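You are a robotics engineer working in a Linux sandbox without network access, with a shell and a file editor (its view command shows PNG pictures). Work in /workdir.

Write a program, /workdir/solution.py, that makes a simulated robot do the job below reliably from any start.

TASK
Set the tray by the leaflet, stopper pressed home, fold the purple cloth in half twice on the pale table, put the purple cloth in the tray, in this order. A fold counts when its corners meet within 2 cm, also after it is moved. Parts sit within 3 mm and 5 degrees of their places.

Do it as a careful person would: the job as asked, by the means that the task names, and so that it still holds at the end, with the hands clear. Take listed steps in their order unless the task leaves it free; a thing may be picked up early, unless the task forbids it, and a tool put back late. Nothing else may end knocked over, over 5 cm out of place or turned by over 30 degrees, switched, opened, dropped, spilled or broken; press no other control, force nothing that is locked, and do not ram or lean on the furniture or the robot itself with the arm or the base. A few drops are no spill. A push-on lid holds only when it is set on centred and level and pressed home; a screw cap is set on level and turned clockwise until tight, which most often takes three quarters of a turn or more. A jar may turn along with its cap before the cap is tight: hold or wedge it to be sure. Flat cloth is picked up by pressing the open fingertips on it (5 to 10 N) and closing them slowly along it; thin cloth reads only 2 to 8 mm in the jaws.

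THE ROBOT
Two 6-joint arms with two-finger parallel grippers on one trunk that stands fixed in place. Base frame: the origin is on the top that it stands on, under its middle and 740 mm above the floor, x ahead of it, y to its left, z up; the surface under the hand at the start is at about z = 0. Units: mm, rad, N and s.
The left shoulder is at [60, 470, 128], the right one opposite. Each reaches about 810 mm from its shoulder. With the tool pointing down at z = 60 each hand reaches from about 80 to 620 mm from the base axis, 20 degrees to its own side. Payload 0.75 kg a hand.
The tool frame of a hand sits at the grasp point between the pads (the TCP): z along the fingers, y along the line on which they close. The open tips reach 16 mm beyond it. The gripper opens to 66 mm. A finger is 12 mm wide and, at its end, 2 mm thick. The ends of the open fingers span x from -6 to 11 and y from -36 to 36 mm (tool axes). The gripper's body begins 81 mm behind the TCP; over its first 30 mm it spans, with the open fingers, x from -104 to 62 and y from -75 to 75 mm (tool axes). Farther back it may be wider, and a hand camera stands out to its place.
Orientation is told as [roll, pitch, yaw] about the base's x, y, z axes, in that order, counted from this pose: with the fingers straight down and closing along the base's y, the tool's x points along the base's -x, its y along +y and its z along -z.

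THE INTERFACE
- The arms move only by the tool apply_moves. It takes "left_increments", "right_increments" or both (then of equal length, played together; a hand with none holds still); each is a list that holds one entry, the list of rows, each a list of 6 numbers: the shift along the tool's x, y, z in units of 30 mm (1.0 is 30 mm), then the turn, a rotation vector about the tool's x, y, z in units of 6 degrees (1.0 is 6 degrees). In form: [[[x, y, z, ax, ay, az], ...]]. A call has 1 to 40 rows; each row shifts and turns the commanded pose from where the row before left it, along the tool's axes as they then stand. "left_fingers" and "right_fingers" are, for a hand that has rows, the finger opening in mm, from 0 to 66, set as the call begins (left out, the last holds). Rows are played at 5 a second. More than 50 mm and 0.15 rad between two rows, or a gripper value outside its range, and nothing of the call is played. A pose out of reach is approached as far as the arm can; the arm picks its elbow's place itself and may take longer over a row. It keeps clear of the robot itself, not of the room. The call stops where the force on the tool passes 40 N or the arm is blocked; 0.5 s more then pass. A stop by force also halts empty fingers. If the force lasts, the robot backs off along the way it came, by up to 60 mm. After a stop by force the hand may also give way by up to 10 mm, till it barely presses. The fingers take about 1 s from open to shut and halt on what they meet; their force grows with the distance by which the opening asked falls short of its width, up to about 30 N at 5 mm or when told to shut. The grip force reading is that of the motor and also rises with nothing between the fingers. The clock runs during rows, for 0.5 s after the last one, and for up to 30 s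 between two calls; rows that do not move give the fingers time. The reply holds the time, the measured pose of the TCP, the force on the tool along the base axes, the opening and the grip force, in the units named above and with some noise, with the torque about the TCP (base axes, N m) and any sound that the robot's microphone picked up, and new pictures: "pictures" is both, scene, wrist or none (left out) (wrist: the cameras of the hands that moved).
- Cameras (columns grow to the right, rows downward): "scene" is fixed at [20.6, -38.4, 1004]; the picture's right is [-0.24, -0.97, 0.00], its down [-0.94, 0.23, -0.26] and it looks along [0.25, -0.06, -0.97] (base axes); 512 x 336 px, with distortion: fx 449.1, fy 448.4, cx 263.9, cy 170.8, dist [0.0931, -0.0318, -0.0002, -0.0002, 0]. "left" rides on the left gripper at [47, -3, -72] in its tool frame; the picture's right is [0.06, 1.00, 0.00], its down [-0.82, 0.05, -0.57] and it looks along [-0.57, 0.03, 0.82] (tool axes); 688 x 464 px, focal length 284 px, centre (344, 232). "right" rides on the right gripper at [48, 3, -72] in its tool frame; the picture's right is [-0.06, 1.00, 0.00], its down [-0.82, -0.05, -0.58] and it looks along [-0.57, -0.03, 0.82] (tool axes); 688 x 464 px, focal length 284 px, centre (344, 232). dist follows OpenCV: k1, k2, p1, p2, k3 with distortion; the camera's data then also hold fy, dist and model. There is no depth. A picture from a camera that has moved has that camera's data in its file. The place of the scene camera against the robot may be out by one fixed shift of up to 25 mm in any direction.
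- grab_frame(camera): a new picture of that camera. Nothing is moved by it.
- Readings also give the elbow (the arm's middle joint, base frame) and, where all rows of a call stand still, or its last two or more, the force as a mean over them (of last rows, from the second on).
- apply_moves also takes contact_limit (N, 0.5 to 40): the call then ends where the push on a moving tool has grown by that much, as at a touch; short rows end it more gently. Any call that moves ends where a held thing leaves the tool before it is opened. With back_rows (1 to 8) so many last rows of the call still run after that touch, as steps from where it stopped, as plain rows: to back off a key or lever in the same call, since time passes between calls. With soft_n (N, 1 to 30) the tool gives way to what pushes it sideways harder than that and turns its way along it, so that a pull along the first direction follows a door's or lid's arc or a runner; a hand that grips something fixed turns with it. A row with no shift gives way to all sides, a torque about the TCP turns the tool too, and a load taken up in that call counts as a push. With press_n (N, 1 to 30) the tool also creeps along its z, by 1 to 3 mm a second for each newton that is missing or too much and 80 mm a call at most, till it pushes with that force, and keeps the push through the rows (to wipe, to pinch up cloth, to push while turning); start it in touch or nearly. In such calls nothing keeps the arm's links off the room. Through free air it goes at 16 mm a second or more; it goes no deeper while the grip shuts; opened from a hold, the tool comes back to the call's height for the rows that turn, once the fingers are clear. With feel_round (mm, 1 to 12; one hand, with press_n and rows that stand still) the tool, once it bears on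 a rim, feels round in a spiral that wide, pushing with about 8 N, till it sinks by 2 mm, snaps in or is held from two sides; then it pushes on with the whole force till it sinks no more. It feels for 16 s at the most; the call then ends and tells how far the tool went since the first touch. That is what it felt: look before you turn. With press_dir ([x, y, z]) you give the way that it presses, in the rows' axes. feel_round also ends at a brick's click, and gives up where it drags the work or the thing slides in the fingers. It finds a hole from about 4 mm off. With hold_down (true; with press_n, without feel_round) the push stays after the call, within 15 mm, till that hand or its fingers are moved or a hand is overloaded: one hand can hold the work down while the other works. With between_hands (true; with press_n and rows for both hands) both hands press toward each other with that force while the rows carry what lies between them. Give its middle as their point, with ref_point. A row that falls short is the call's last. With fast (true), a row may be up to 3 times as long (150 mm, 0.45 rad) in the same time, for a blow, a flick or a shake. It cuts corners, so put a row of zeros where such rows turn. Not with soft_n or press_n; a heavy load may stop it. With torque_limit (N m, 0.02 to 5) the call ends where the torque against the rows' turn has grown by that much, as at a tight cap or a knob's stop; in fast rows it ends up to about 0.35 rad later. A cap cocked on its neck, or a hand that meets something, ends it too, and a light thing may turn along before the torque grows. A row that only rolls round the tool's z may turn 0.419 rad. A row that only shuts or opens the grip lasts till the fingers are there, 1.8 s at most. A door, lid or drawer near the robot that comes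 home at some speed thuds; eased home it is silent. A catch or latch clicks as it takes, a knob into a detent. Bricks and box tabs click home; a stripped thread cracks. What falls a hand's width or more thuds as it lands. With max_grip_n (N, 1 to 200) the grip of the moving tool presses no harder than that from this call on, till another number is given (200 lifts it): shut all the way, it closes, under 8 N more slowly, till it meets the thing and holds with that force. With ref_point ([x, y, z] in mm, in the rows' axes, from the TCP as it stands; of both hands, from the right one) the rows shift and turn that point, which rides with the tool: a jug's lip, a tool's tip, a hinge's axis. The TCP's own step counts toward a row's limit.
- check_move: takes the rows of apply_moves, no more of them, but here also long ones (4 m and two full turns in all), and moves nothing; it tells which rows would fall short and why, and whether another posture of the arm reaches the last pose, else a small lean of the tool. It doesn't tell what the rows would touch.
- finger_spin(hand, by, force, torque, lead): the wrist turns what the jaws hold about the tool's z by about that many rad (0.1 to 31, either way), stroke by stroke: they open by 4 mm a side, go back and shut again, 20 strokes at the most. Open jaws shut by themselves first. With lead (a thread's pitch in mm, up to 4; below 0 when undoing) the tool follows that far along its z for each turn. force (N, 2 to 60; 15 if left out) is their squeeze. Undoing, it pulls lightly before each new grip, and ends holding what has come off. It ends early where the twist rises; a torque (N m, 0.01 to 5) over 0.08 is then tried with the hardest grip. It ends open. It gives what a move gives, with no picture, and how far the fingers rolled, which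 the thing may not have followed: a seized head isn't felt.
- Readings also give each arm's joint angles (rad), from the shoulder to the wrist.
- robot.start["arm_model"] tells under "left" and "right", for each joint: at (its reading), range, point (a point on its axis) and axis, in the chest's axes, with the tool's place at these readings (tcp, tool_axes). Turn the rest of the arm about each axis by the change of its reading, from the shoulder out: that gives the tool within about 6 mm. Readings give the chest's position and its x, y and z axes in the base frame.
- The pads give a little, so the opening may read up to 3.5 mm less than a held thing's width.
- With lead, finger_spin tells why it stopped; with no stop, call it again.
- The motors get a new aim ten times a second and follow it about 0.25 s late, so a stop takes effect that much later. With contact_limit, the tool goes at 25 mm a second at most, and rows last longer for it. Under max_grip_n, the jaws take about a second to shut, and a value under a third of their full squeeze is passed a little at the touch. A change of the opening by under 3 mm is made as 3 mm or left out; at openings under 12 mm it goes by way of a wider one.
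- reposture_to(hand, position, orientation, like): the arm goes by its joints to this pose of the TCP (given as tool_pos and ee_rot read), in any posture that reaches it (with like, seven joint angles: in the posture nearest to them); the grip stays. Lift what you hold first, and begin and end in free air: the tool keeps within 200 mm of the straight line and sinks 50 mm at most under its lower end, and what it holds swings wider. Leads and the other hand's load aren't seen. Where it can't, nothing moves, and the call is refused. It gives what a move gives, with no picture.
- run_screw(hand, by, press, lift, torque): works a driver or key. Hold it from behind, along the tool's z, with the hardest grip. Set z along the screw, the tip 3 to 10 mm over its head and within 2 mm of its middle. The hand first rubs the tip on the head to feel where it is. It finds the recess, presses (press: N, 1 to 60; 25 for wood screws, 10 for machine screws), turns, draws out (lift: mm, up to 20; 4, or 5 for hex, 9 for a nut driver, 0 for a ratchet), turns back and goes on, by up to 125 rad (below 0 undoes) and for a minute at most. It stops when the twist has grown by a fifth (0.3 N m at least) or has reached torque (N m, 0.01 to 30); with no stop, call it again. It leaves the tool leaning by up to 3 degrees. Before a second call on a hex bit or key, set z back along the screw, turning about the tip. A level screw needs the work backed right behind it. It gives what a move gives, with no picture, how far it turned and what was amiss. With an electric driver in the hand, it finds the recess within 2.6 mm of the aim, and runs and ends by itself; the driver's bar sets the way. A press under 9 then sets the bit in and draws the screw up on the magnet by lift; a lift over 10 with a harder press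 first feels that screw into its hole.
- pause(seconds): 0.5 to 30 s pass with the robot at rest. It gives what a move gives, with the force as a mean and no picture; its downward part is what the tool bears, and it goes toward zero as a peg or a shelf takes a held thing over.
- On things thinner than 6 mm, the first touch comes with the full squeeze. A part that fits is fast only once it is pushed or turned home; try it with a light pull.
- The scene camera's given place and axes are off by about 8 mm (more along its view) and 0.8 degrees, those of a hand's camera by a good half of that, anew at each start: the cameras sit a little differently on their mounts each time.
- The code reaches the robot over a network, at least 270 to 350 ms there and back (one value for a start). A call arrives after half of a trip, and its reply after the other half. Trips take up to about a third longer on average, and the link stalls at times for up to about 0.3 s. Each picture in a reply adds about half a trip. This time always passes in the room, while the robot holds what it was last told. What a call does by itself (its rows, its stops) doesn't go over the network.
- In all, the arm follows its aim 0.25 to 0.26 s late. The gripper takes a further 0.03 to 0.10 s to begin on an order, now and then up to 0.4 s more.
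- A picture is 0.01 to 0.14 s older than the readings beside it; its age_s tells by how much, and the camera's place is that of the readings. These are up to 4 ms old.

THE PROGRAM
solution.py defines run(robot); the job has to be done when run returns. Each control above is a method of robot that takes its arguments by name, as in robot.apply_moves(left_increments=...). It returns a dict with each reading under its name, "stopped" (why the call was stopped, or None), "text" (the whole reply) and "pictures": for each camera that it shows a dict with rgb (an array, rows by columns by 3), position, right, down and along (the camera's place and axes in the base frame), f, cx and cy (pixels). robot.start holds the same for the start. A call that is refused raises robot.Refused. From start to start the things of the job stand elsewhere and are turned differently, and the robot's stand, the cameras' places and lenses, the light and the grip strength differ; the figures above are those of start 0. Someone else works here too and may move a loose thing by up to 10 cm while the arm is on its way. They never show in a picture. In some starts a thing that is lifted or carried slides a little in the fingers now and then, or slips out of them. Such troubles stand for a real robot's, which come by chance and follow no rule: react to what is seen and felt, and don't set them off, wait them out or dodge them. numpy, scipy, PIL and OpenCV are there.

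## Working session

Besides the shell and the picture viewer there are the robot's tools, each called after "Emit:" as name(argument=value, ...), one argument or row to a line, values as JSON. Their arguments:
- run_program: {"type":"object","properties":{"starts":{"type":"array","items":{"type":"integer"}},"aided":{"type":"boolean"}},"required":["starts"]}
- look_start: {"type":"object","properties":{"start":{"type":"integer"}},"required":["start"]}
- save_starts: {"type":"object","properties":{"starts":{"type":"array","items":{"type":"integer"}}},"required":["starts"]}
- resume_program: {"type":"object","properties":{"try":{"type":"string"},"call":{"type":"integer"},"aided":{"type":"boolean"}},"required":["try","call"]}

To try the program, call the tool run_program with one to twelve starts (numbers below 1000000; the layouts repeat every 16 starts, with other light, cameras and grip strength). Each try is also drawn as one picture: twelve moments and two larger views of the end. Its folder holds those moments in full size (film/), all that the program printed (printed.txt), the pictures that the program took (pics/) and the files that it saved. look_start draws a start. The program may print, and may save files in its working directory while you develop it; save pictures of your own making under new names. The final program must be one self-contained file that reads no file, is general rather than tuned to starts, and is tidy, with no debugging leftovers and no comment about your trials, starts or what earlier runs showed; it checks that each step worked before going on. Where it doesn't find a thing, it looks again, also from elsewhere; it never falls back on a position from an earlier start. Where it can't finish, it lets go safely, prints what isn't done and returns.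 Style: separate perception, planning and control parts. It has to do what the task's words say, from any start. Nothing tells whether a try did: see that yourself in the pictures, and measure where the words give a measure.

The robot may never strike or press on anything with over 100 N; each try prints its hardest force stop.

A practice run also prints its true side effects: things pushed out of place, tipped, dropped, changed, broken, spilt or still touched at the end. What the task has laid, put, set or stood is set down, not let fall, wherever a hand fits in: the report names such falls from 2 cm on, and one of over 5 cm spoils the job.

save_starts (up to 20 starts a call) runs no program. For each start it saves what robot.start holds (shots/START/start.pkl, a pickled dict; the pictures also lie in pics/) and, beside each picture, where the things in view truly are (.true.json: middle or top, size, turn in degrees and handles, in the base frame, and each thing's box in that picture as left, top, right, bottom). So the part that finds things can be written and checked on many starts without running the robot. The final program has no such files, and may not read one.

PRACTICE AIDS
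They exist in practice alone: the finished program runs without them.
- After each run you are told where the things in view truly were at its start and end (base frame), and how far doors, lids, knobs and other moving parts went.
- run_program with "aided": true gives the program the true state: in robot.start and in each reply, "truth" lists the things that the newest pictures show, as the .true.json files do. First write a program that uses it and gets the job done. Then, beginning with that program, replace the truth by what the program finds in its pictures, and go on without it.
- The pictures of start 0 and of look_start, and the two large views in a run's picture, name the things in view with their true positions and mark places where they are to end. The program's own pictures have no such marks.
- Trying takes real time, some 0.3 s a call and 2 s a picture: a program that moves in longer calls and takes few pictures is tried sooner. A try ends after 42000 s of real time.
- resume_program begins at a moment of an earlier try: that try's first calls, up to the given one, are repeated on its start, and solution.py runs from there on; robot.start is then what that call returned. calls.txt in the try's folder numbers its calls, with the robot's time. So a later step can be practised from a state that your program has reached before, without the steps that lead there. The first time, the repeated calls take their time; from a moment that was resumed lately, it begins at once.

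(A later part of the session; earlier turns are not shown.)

```bash
cd /workdir && awk '$1>=610 && $1<=647' runs/104_start167/log.txt | grep -v stand | cut -c1-170 | head -24; echo; awk '$1>=489 && $1<=524' runs/104_start175/log.txt | grep -v stand | cut -c1-170 | head -22
```

```text
610 t=1709 overview cloth (423 -2 5) (413 -4 2) (123 9 4) (130 6 1) open 0.5 top 15
610 t=1709 sheet 1 [275 75] [7.5 -3.0] -1.15 0.87 [2.9 2.5 5.9 7.3] [3.0 3.1 3.2 3.5] TRUE pairs 8 11 max 300
612 t=1718 HEIGHT 4.71 10.6 cloth (423 -2 5) (413 -4 2) (123 9 4) (130 6 1) open 0.5 top 15
613 t=1724 HEIGHT 7.26 inf cloth (423 -2 5) (413 -4 2) (123 9 4) (130 6 1) open 0.5 top 15
622 t=1754 HEIGHT 5.17 pressed cloth (423 -2 5) (413 -4 2) (123 7 3) (130 5 1) open 0.5 top 15
626 t=1772 changed 0
633 t=1788 pinch (left) 50 (([0.7 -0.7 2.4] 7)) 7.9 (3.9) (3.1)
635 t=1792 tent 3.1 56.2 cloth (418 20 5) (408 17 2) (131 33 4) (136 29 1) open 0.45 top 57
636 t=1794 tent 3.1 30 cloth (417 20 5) (408 18 2) (137 33 5) (140 29 1) open 0.45 top 58
637 t=1796 tent 3.1 12.1 cloth (414 24 5) (403 21 2) (139 32 5) (142 28 1) open 0.44 top 61
638 t=1800 tent 3.1 12.1 cloth (414 27 5) (403 24 2) (139 32 5) (143 28 1) open 0.44 top 67
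639 t=1801 tent 3.1 1.6 cloth (413 28 5) (403 24 2) (144 29 4) (147 26 1) open 0.43 top 69
641 t=1810 holding ((left 3.1 4.3) (right 1.6 33))
641 t=1810 hung 2 1 [125 86 158] cloth (189 28 1) (143 -41 29) (103 -51 27) (139 64 1) open 0.13 top 173
642 t=1816 holding ((left 3.1 3.8) (right 1.6 33))
642 t=1816 laid 2 1 [313 85 10.1] cloth (201 26 1) (179 -41 7) (177 -52 7) (143 59 4) open 0.29 top 32
647 t=1831 overview cloth (201 26 1) (179 -41 6) (177 -52 6) (142 59 4) open 0.31 top 30
647 t=1831 sheet 2 [254 33] [2.5 24.5] -2.01 0.521 [25.0 2.7 2.7 1.6] [20.2 26.5 1.8 3.9] TRUE pairs 11 68 max 116
647 t=1831 SPREAD 1 left [197 129] True 87 cloth (201 26 1) (179 -41 6) (177 -52 6) (142 59 4) open 0.31 top 30

489 t=1209 overview cloth (426 -26 1) (412 -28 1) (127 -32 9) (130 -28 1) open 0.5 top 13
489 t=1209 sheet 1 [274 37] [8.5 -3.5] 0.143 0.901 [-0.4 1.4 7.3 8.3] [1.9 3.3 2.9 2.3] TRUE pairs 9 14 max 299
491 t=1218 HEIGHT 1.13 9.13 cloth (426 -26 1) (412 -28 1) (127 -32 9) (130 -28 1) open 0.5 top 13
492 t=1223 HEIGHT 11.4 inf cloth (426 -26 1) (412 -28 1) (127 -32 9) (130 -28 1) open 0.5 top 13
501 t=1253 HEIGHT 9.2 pressed cloth (426 -26 1) (412 -28 1) (127 -32 7) (130 -29 1) open 0.5 top 13
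505 t=1271 changed 1
510 t=1284 pinch (left) 50 (([0.1 -3.4 3.4] 13.5)) 8.1 (3.4) (2.7)
512 t=1289 tent 2.7 56.1 cloth (415 1 1) (400 -3 2) (141 9 6) (138 9 1) open 0.43 top 56
513 t=1291 tent 2.7 30 cloth (415 1 1) (399 -3 2) (142 9 6) (140 9 1) open 0.42 top 60
514 t=1292 tent 2.7 12 cloth (413 3 1) (397 -1 2) (152 5 7) (149 6 1) open 0.4 top 61
515 t=1297 tent 2.7 12 cloth (411 5 1) (395 1 2) (153 5 7) (149 6 1) open 0.4 top 68
516 t=1298 tent 2.7 2.9 cloth (409 8 1) (386 -4 1) (162 -2 7) (158 -2 1) open 0.38 top 69
518 t=1308 holding ((left 2.7 4.7) (right 2.9 6.2))
518 t=1308 hung 2 1 [124 45 158] cloth (123 -60 1) (138 -78 37) (107 -80 32) (136 -80 30) open 0.08 top 173
519 t=1313 holding ((left 2.5 4.8) (right 2.9 6.7))
519 t=1313 laid 2 1 [315 44 10.9] cloth (161 -61 2) (195 -82 1) (193 -81 9) (190 -83 1) open 0.26 top 28
524 t=1329 overview cloth (161 -61 2) (195 -82 1) (192 -81 9) (190 -83 1) open 0.28 top 19
524 t=1329 sheet 2 [252 -11.5] [17.0 1.0] -1 0.751 [8.2 12.9 19.4 5.9] [1.7 8.5 2.2 3.8] TRUE pairs 5 8 max 40
524 t=1329 SPREAD 1 right [331 -80] True 88 cloth (161 -61 2) (195 -82 1) (192 -81 9) (190 -83 1) open 0.28 top 19
```

```bash
cd /workdir && python3 - <<'EOF'
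import glob,cv2,numpy as np
ims=[]
for d in sorted(glob.glob('runs/104_*')):
    L=[l.split() for l in open(d+'/log.txt') if ' pair ' in l]
    for f,l in zip(sorted(glob.glob(d+'/*Tpair.png'),key=lambda f:int(f.split('/d')[-1].split('_')[0])),L):
        im=cv2.imread(f)[70:490,90:570]; im=cv2.resize(im,None,fx=.55,fy=.55,interpolation=cv2.INTER_AREA); cv2.putText(im,f"{d[-3:]} {l[0]} {l[3]}{l[4]}",(2,im.shape[0]-5),0,.5,(0,255,0),1); ims.append(im)
ims+=[0*ims[0]]*(-len(ims)%6); print(len(ims))
cv2.imwrite('v/a.png',np.vstack([np.hstack(ims[i:i+6]) for i in range(0,len(ims),6)]))
EOF
```

```text
30
```

View /workdir/v/a.png

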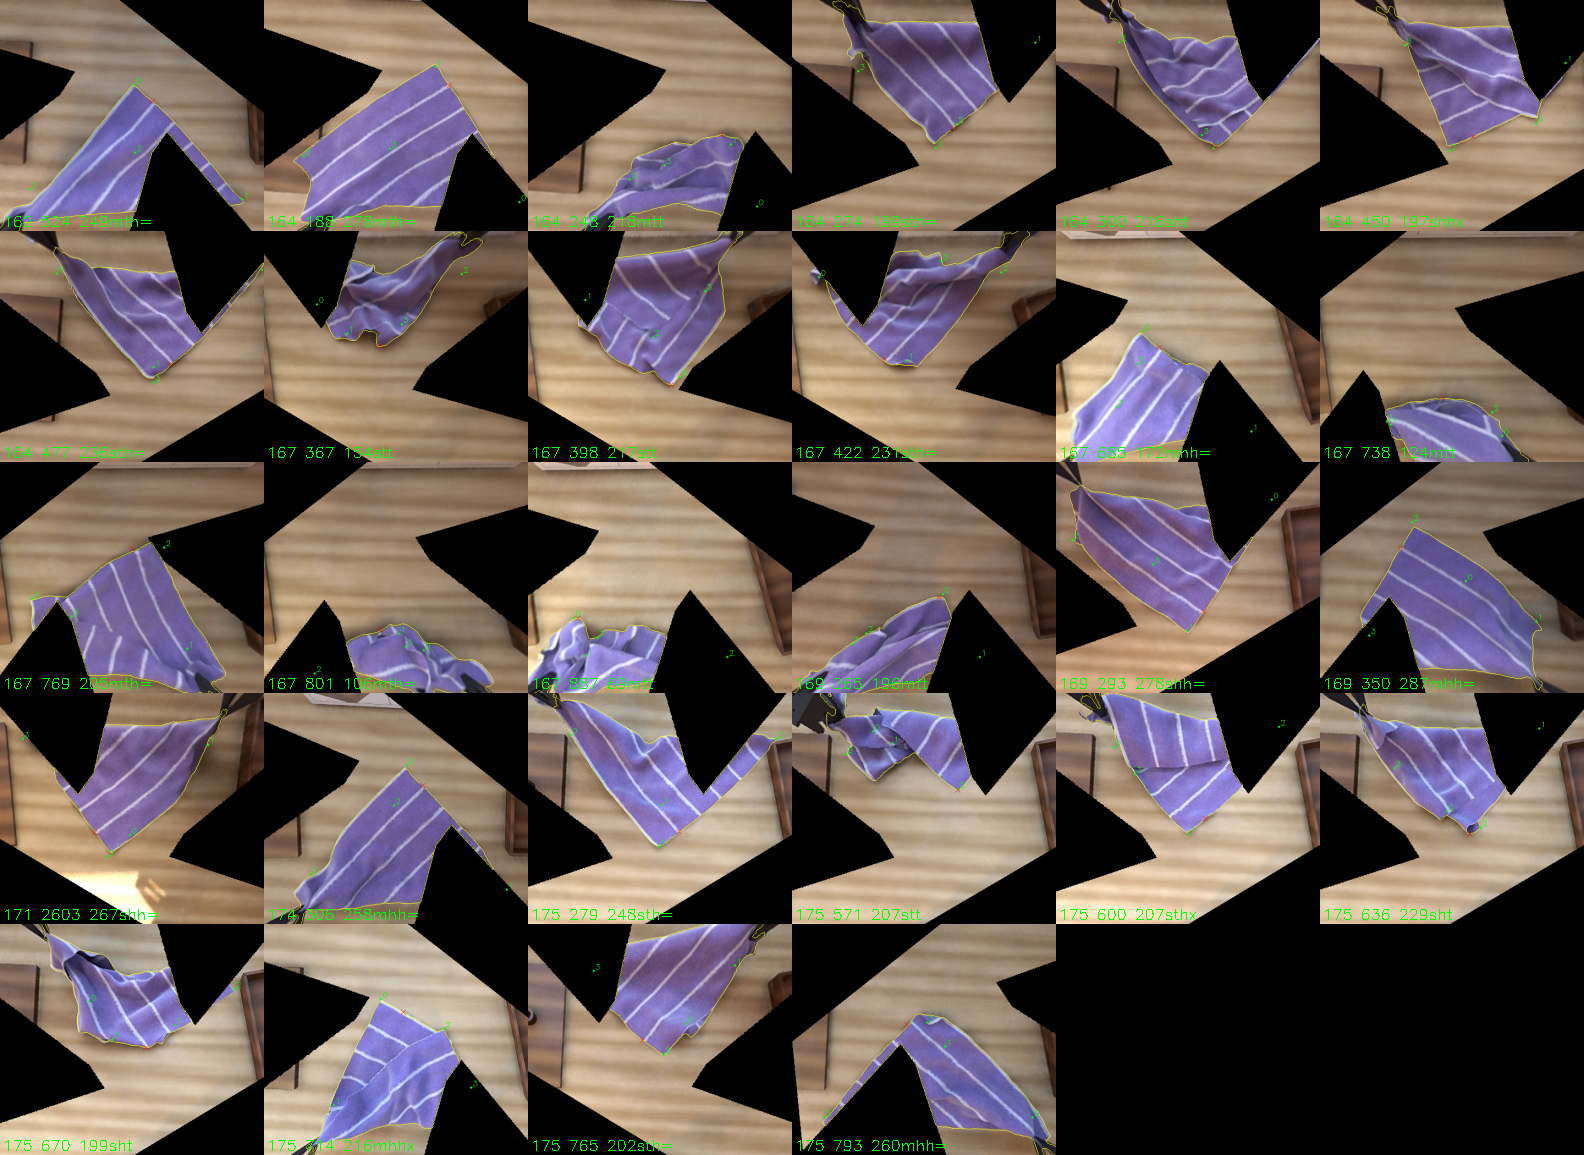

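```bash
cd /workdir && awk '$1>=418 && $1<=556' runs/104_start169/log.txt | grep " overview \| stroked \| TIP \| grabbed \| bent \| hung " | cut -c1-130; python3 - <<'EOF'
import glob,cv2,numpy as np
fs=[]
for r in (169,164,167):
    fs+=sorted(glob.glob(f'runs/104_start{r}/*_ear_*.png'))[:4]
ims=[cv2.resize(cv2.imread(f)[60:400,144:544],None,fx=.9,fy=.9,interpolation=cv2.INTER_AREA) for f in fs]
cv2.imwrite('v/a.png',np.vstack([np.hstack(ims[i:i+4]) for i in range(0,len(ims),4)]))
EOF
cat dev/x12.py | cut -c1-220
```

```text
424 t=1033 overview cloth (372 -120 6) (159 -104 4) (117 156 4) (351 154 19) open 0.79 top 27
434 t=1053 stroked cloth (372 -120 6) (159 -104 4) (117 156 4) (356 158 19) open 0.79 top 27
436 t=1058 TIP [-18.5 -2.8 15.8] [-9.7 -1.1 19.0]
442 t=1068 grabbed 1 [0.1 -0.6 3.3]
446 t=1078 bent [-0.5 -0.3 17.0]
449 t=1086 overview cloth (372 -120 6) (159 -104 4) (117 156 4) (363 164 17) open 0.8 top 28
462 t=1119 hung 0 1 [88 157 286] cloth (105 -125 265) (84 -113 70) (77 164 53) (107 162 260) open 0.11 top 301
469 t=1139 overview cloth (445 -112 5) (196 -97 1) (182 176 7) (435 143 1) open 0.84 top 35
479 t=1158 stroked cloth (445 -112 5) (196 -98 1) (183 176 7) (435 143 1) open 0.84 top 35
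481 t=1164 TIP [-17.3 -10.7 -1.2] [-36 -3.2 1.0]
484 t=1172 overview cloth (445 -112 5) (196 -98 1) (183 176 7) (435 143 1) open 0.84 top 35
496 t=1205 hung 0 1 [86 154 283] cloth (105 -145 76) (93 -104 277) (76 167 256) (89 133 51) open 0.11 top 302
503 t=1225 overview cloth (207 -143 1) (413 -105 5) (385 165 12) (192 142 1) open 0.79 top 26
515 t=1254 hung 0 -1 [466 158 288] cloth (479 -115 261) (500 -102 81) (478 171 56) (473 165 261) open 0.11 top 306
522 t=1274 overview cloth (167 -117 3) (365 -95 11) (376 186 1) (135 155 1) open 0.84 top 17
532 t=1293 stroked cloth (167 -117 3) (376 -103 13) (376 186 1) (135 155 1) open 0.84 top 17
534 t=1298 TIP [-13.5 3.0 10.0] [-11.5 -2.6 13.0]
537 t=1306 overview cloth (167 -117 3) (376 -103 13) (376 186 1) (135 155 1) open 0.84 top 17
551 t=1341 hung 0 1 [82 154 281] cloth (92 -118 52) (109 -116 274) (83 170 248) (90 155 76) open 0.08 top 301
def find_tip(w, hand, corner):
    arm, outward = w.arms[hand], corner.bisector + np.pi
    yaw = pinch_pose(w.room, arm, corner.point - 17 * along(outward), outward + np.pi / 2)[1]
    views = [w.crew.look(hand, leaning(w.room, arm, at(corner.point - inward * along(outward) - behind * along(yaw), 40), hand_axes(yaw)), opening=FULL_OPEN)
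             for inward, behind in ((115, -20), (52, -20))]
    origins = np.array([v.camera.p for v in views])
    shadows = np.array([at(TopView([v], 0.0).tip(along(outward), corner.point), 0) for v in views]); rays = unit(shadows - origins)
    P = np.eye(3) - rays[:, :, None] * rays[:, None]; tip = np.linalg.solve(P.sum(0), np.einsum("nij,nj->i", P, origins))
    c = corners(); true = c[np.argmin(np.linalg.norm(c[:, :2] - corner.point, axis=1))]
    R = np.array([at(along(outward), 0), at(along(outward + np.pi / 2), 0), UP]); o = at(corner.point, 0)
    say("TIP", R @ (tip - o), "true", R @ (true - o), "miss", np.linalg.norm(P[0] @ (tip - origins[0])), "shadows", [R @ (s - o) for s in shadows])
    return tip
def bend_back(w, hand, corner, tip, angle=1.1):
    arm, outward = w.arms[hand], corner.bisector + np.pi
    xy = tip[:2] - (16 + (tip[:2] - corner.point) @ along(outward)) * along(outward)
    axes = pinch_pose(w.room, arm, xy, outward + np.pi / 2)[0].R
    foot = at(xy, max(tip[2] - 11, 3))
    w.crew.travel(hand, tips_at(foot + 30 * UP, axes), opening=36); w.rig.settle({hand: tips_at(foot + 30 * UP, axes)}, 1.0, 2)
    w.rig.move({hand: tips_at(foot, axes)}, step=10); say("down", arm.tips - foot)
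    w.rig.fingers({hand: 0}, rows=2); w.rig.fingers({hand: 0}, rows=2); say("grabbed", arm.opening, arm.grip, arm.tips, cl()); keep(w.rig.look(hand), "ear")
    def pose(out, up, tilt): return leaning(w.room, arm, foot + at(out * along(outward), up), tilting(outward, tilt) @ axes)
    w.rig.move({hand: [pose(-10, 25, 0.4), pose(-62, 80, angle)]}, step=10, rest=2); say("bent", arm.opening, arm.tips, arm.pose.R[:, 2], cl()); keep(w.rig.look(hand), "ear")
    w.rig.move({hand: [pose(-15, 35, 0.7), pose(2, 2, 0.6)]}, step=10)
    w.rig.fingers({hand: 14}, rows=2); keep(w.rig.look(hand), "ear")
    w.rig.move({hand: backed_off(arm.pose, 50)}, step=15); say("fixed", cl())
def treat(w, top, far):
    for hand, c in ear_points(top, far).items():
        gap = top.gap(c.point); say("EAR", hand, gap)
        if gap > 8:
            w.stroke_out(hand, c, gap); tip = find_tip(w, hand, c)
            if tip[2] > 7: bend_back(w, hand, c, tip); find_tip(w, hand, c)
def lay(w, width, way):
    x, y = w.centre; start, end = ((85, x + 100) if way > 0 else (x + 165, x - 100))
    both(w, [at((w.arms["left"].tips[0], y), 70), at((x, y), 290)], width, 20, 1)
    both(w, sweeping_path(np.array([start, y]), np.array([end, y]), CLOTH - 42, 8) + [at((end + 18 * way, y), 6)], width, 15); say("laid", 0)
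    w.stroke_down(HANDS, np.pi * (way < 0))
def job(crew, w):
    top = w.overview(); treat(w, top, 1)
    top = w.overview(); lay(w, grab(w, top, 1), -1)
    top = w.overview(); treat(w, top, 1)
    top = w.overview(); top.opened
def run(robot):
    state(robot, {1062: ("082_start102", job)})Traceback (most recent call last):
  File "<stdin>", line 6, in <module>
    return _nx.concatenate(arrs, 0, dtype=dtype, casting=casting)
           ~~~~~~~~~~~~~~~^^^^^^^^^^^^^^^^^^^^^^^^^^^^^^^^^^^^^^^
ValueError: need at least one array to concatenate
```

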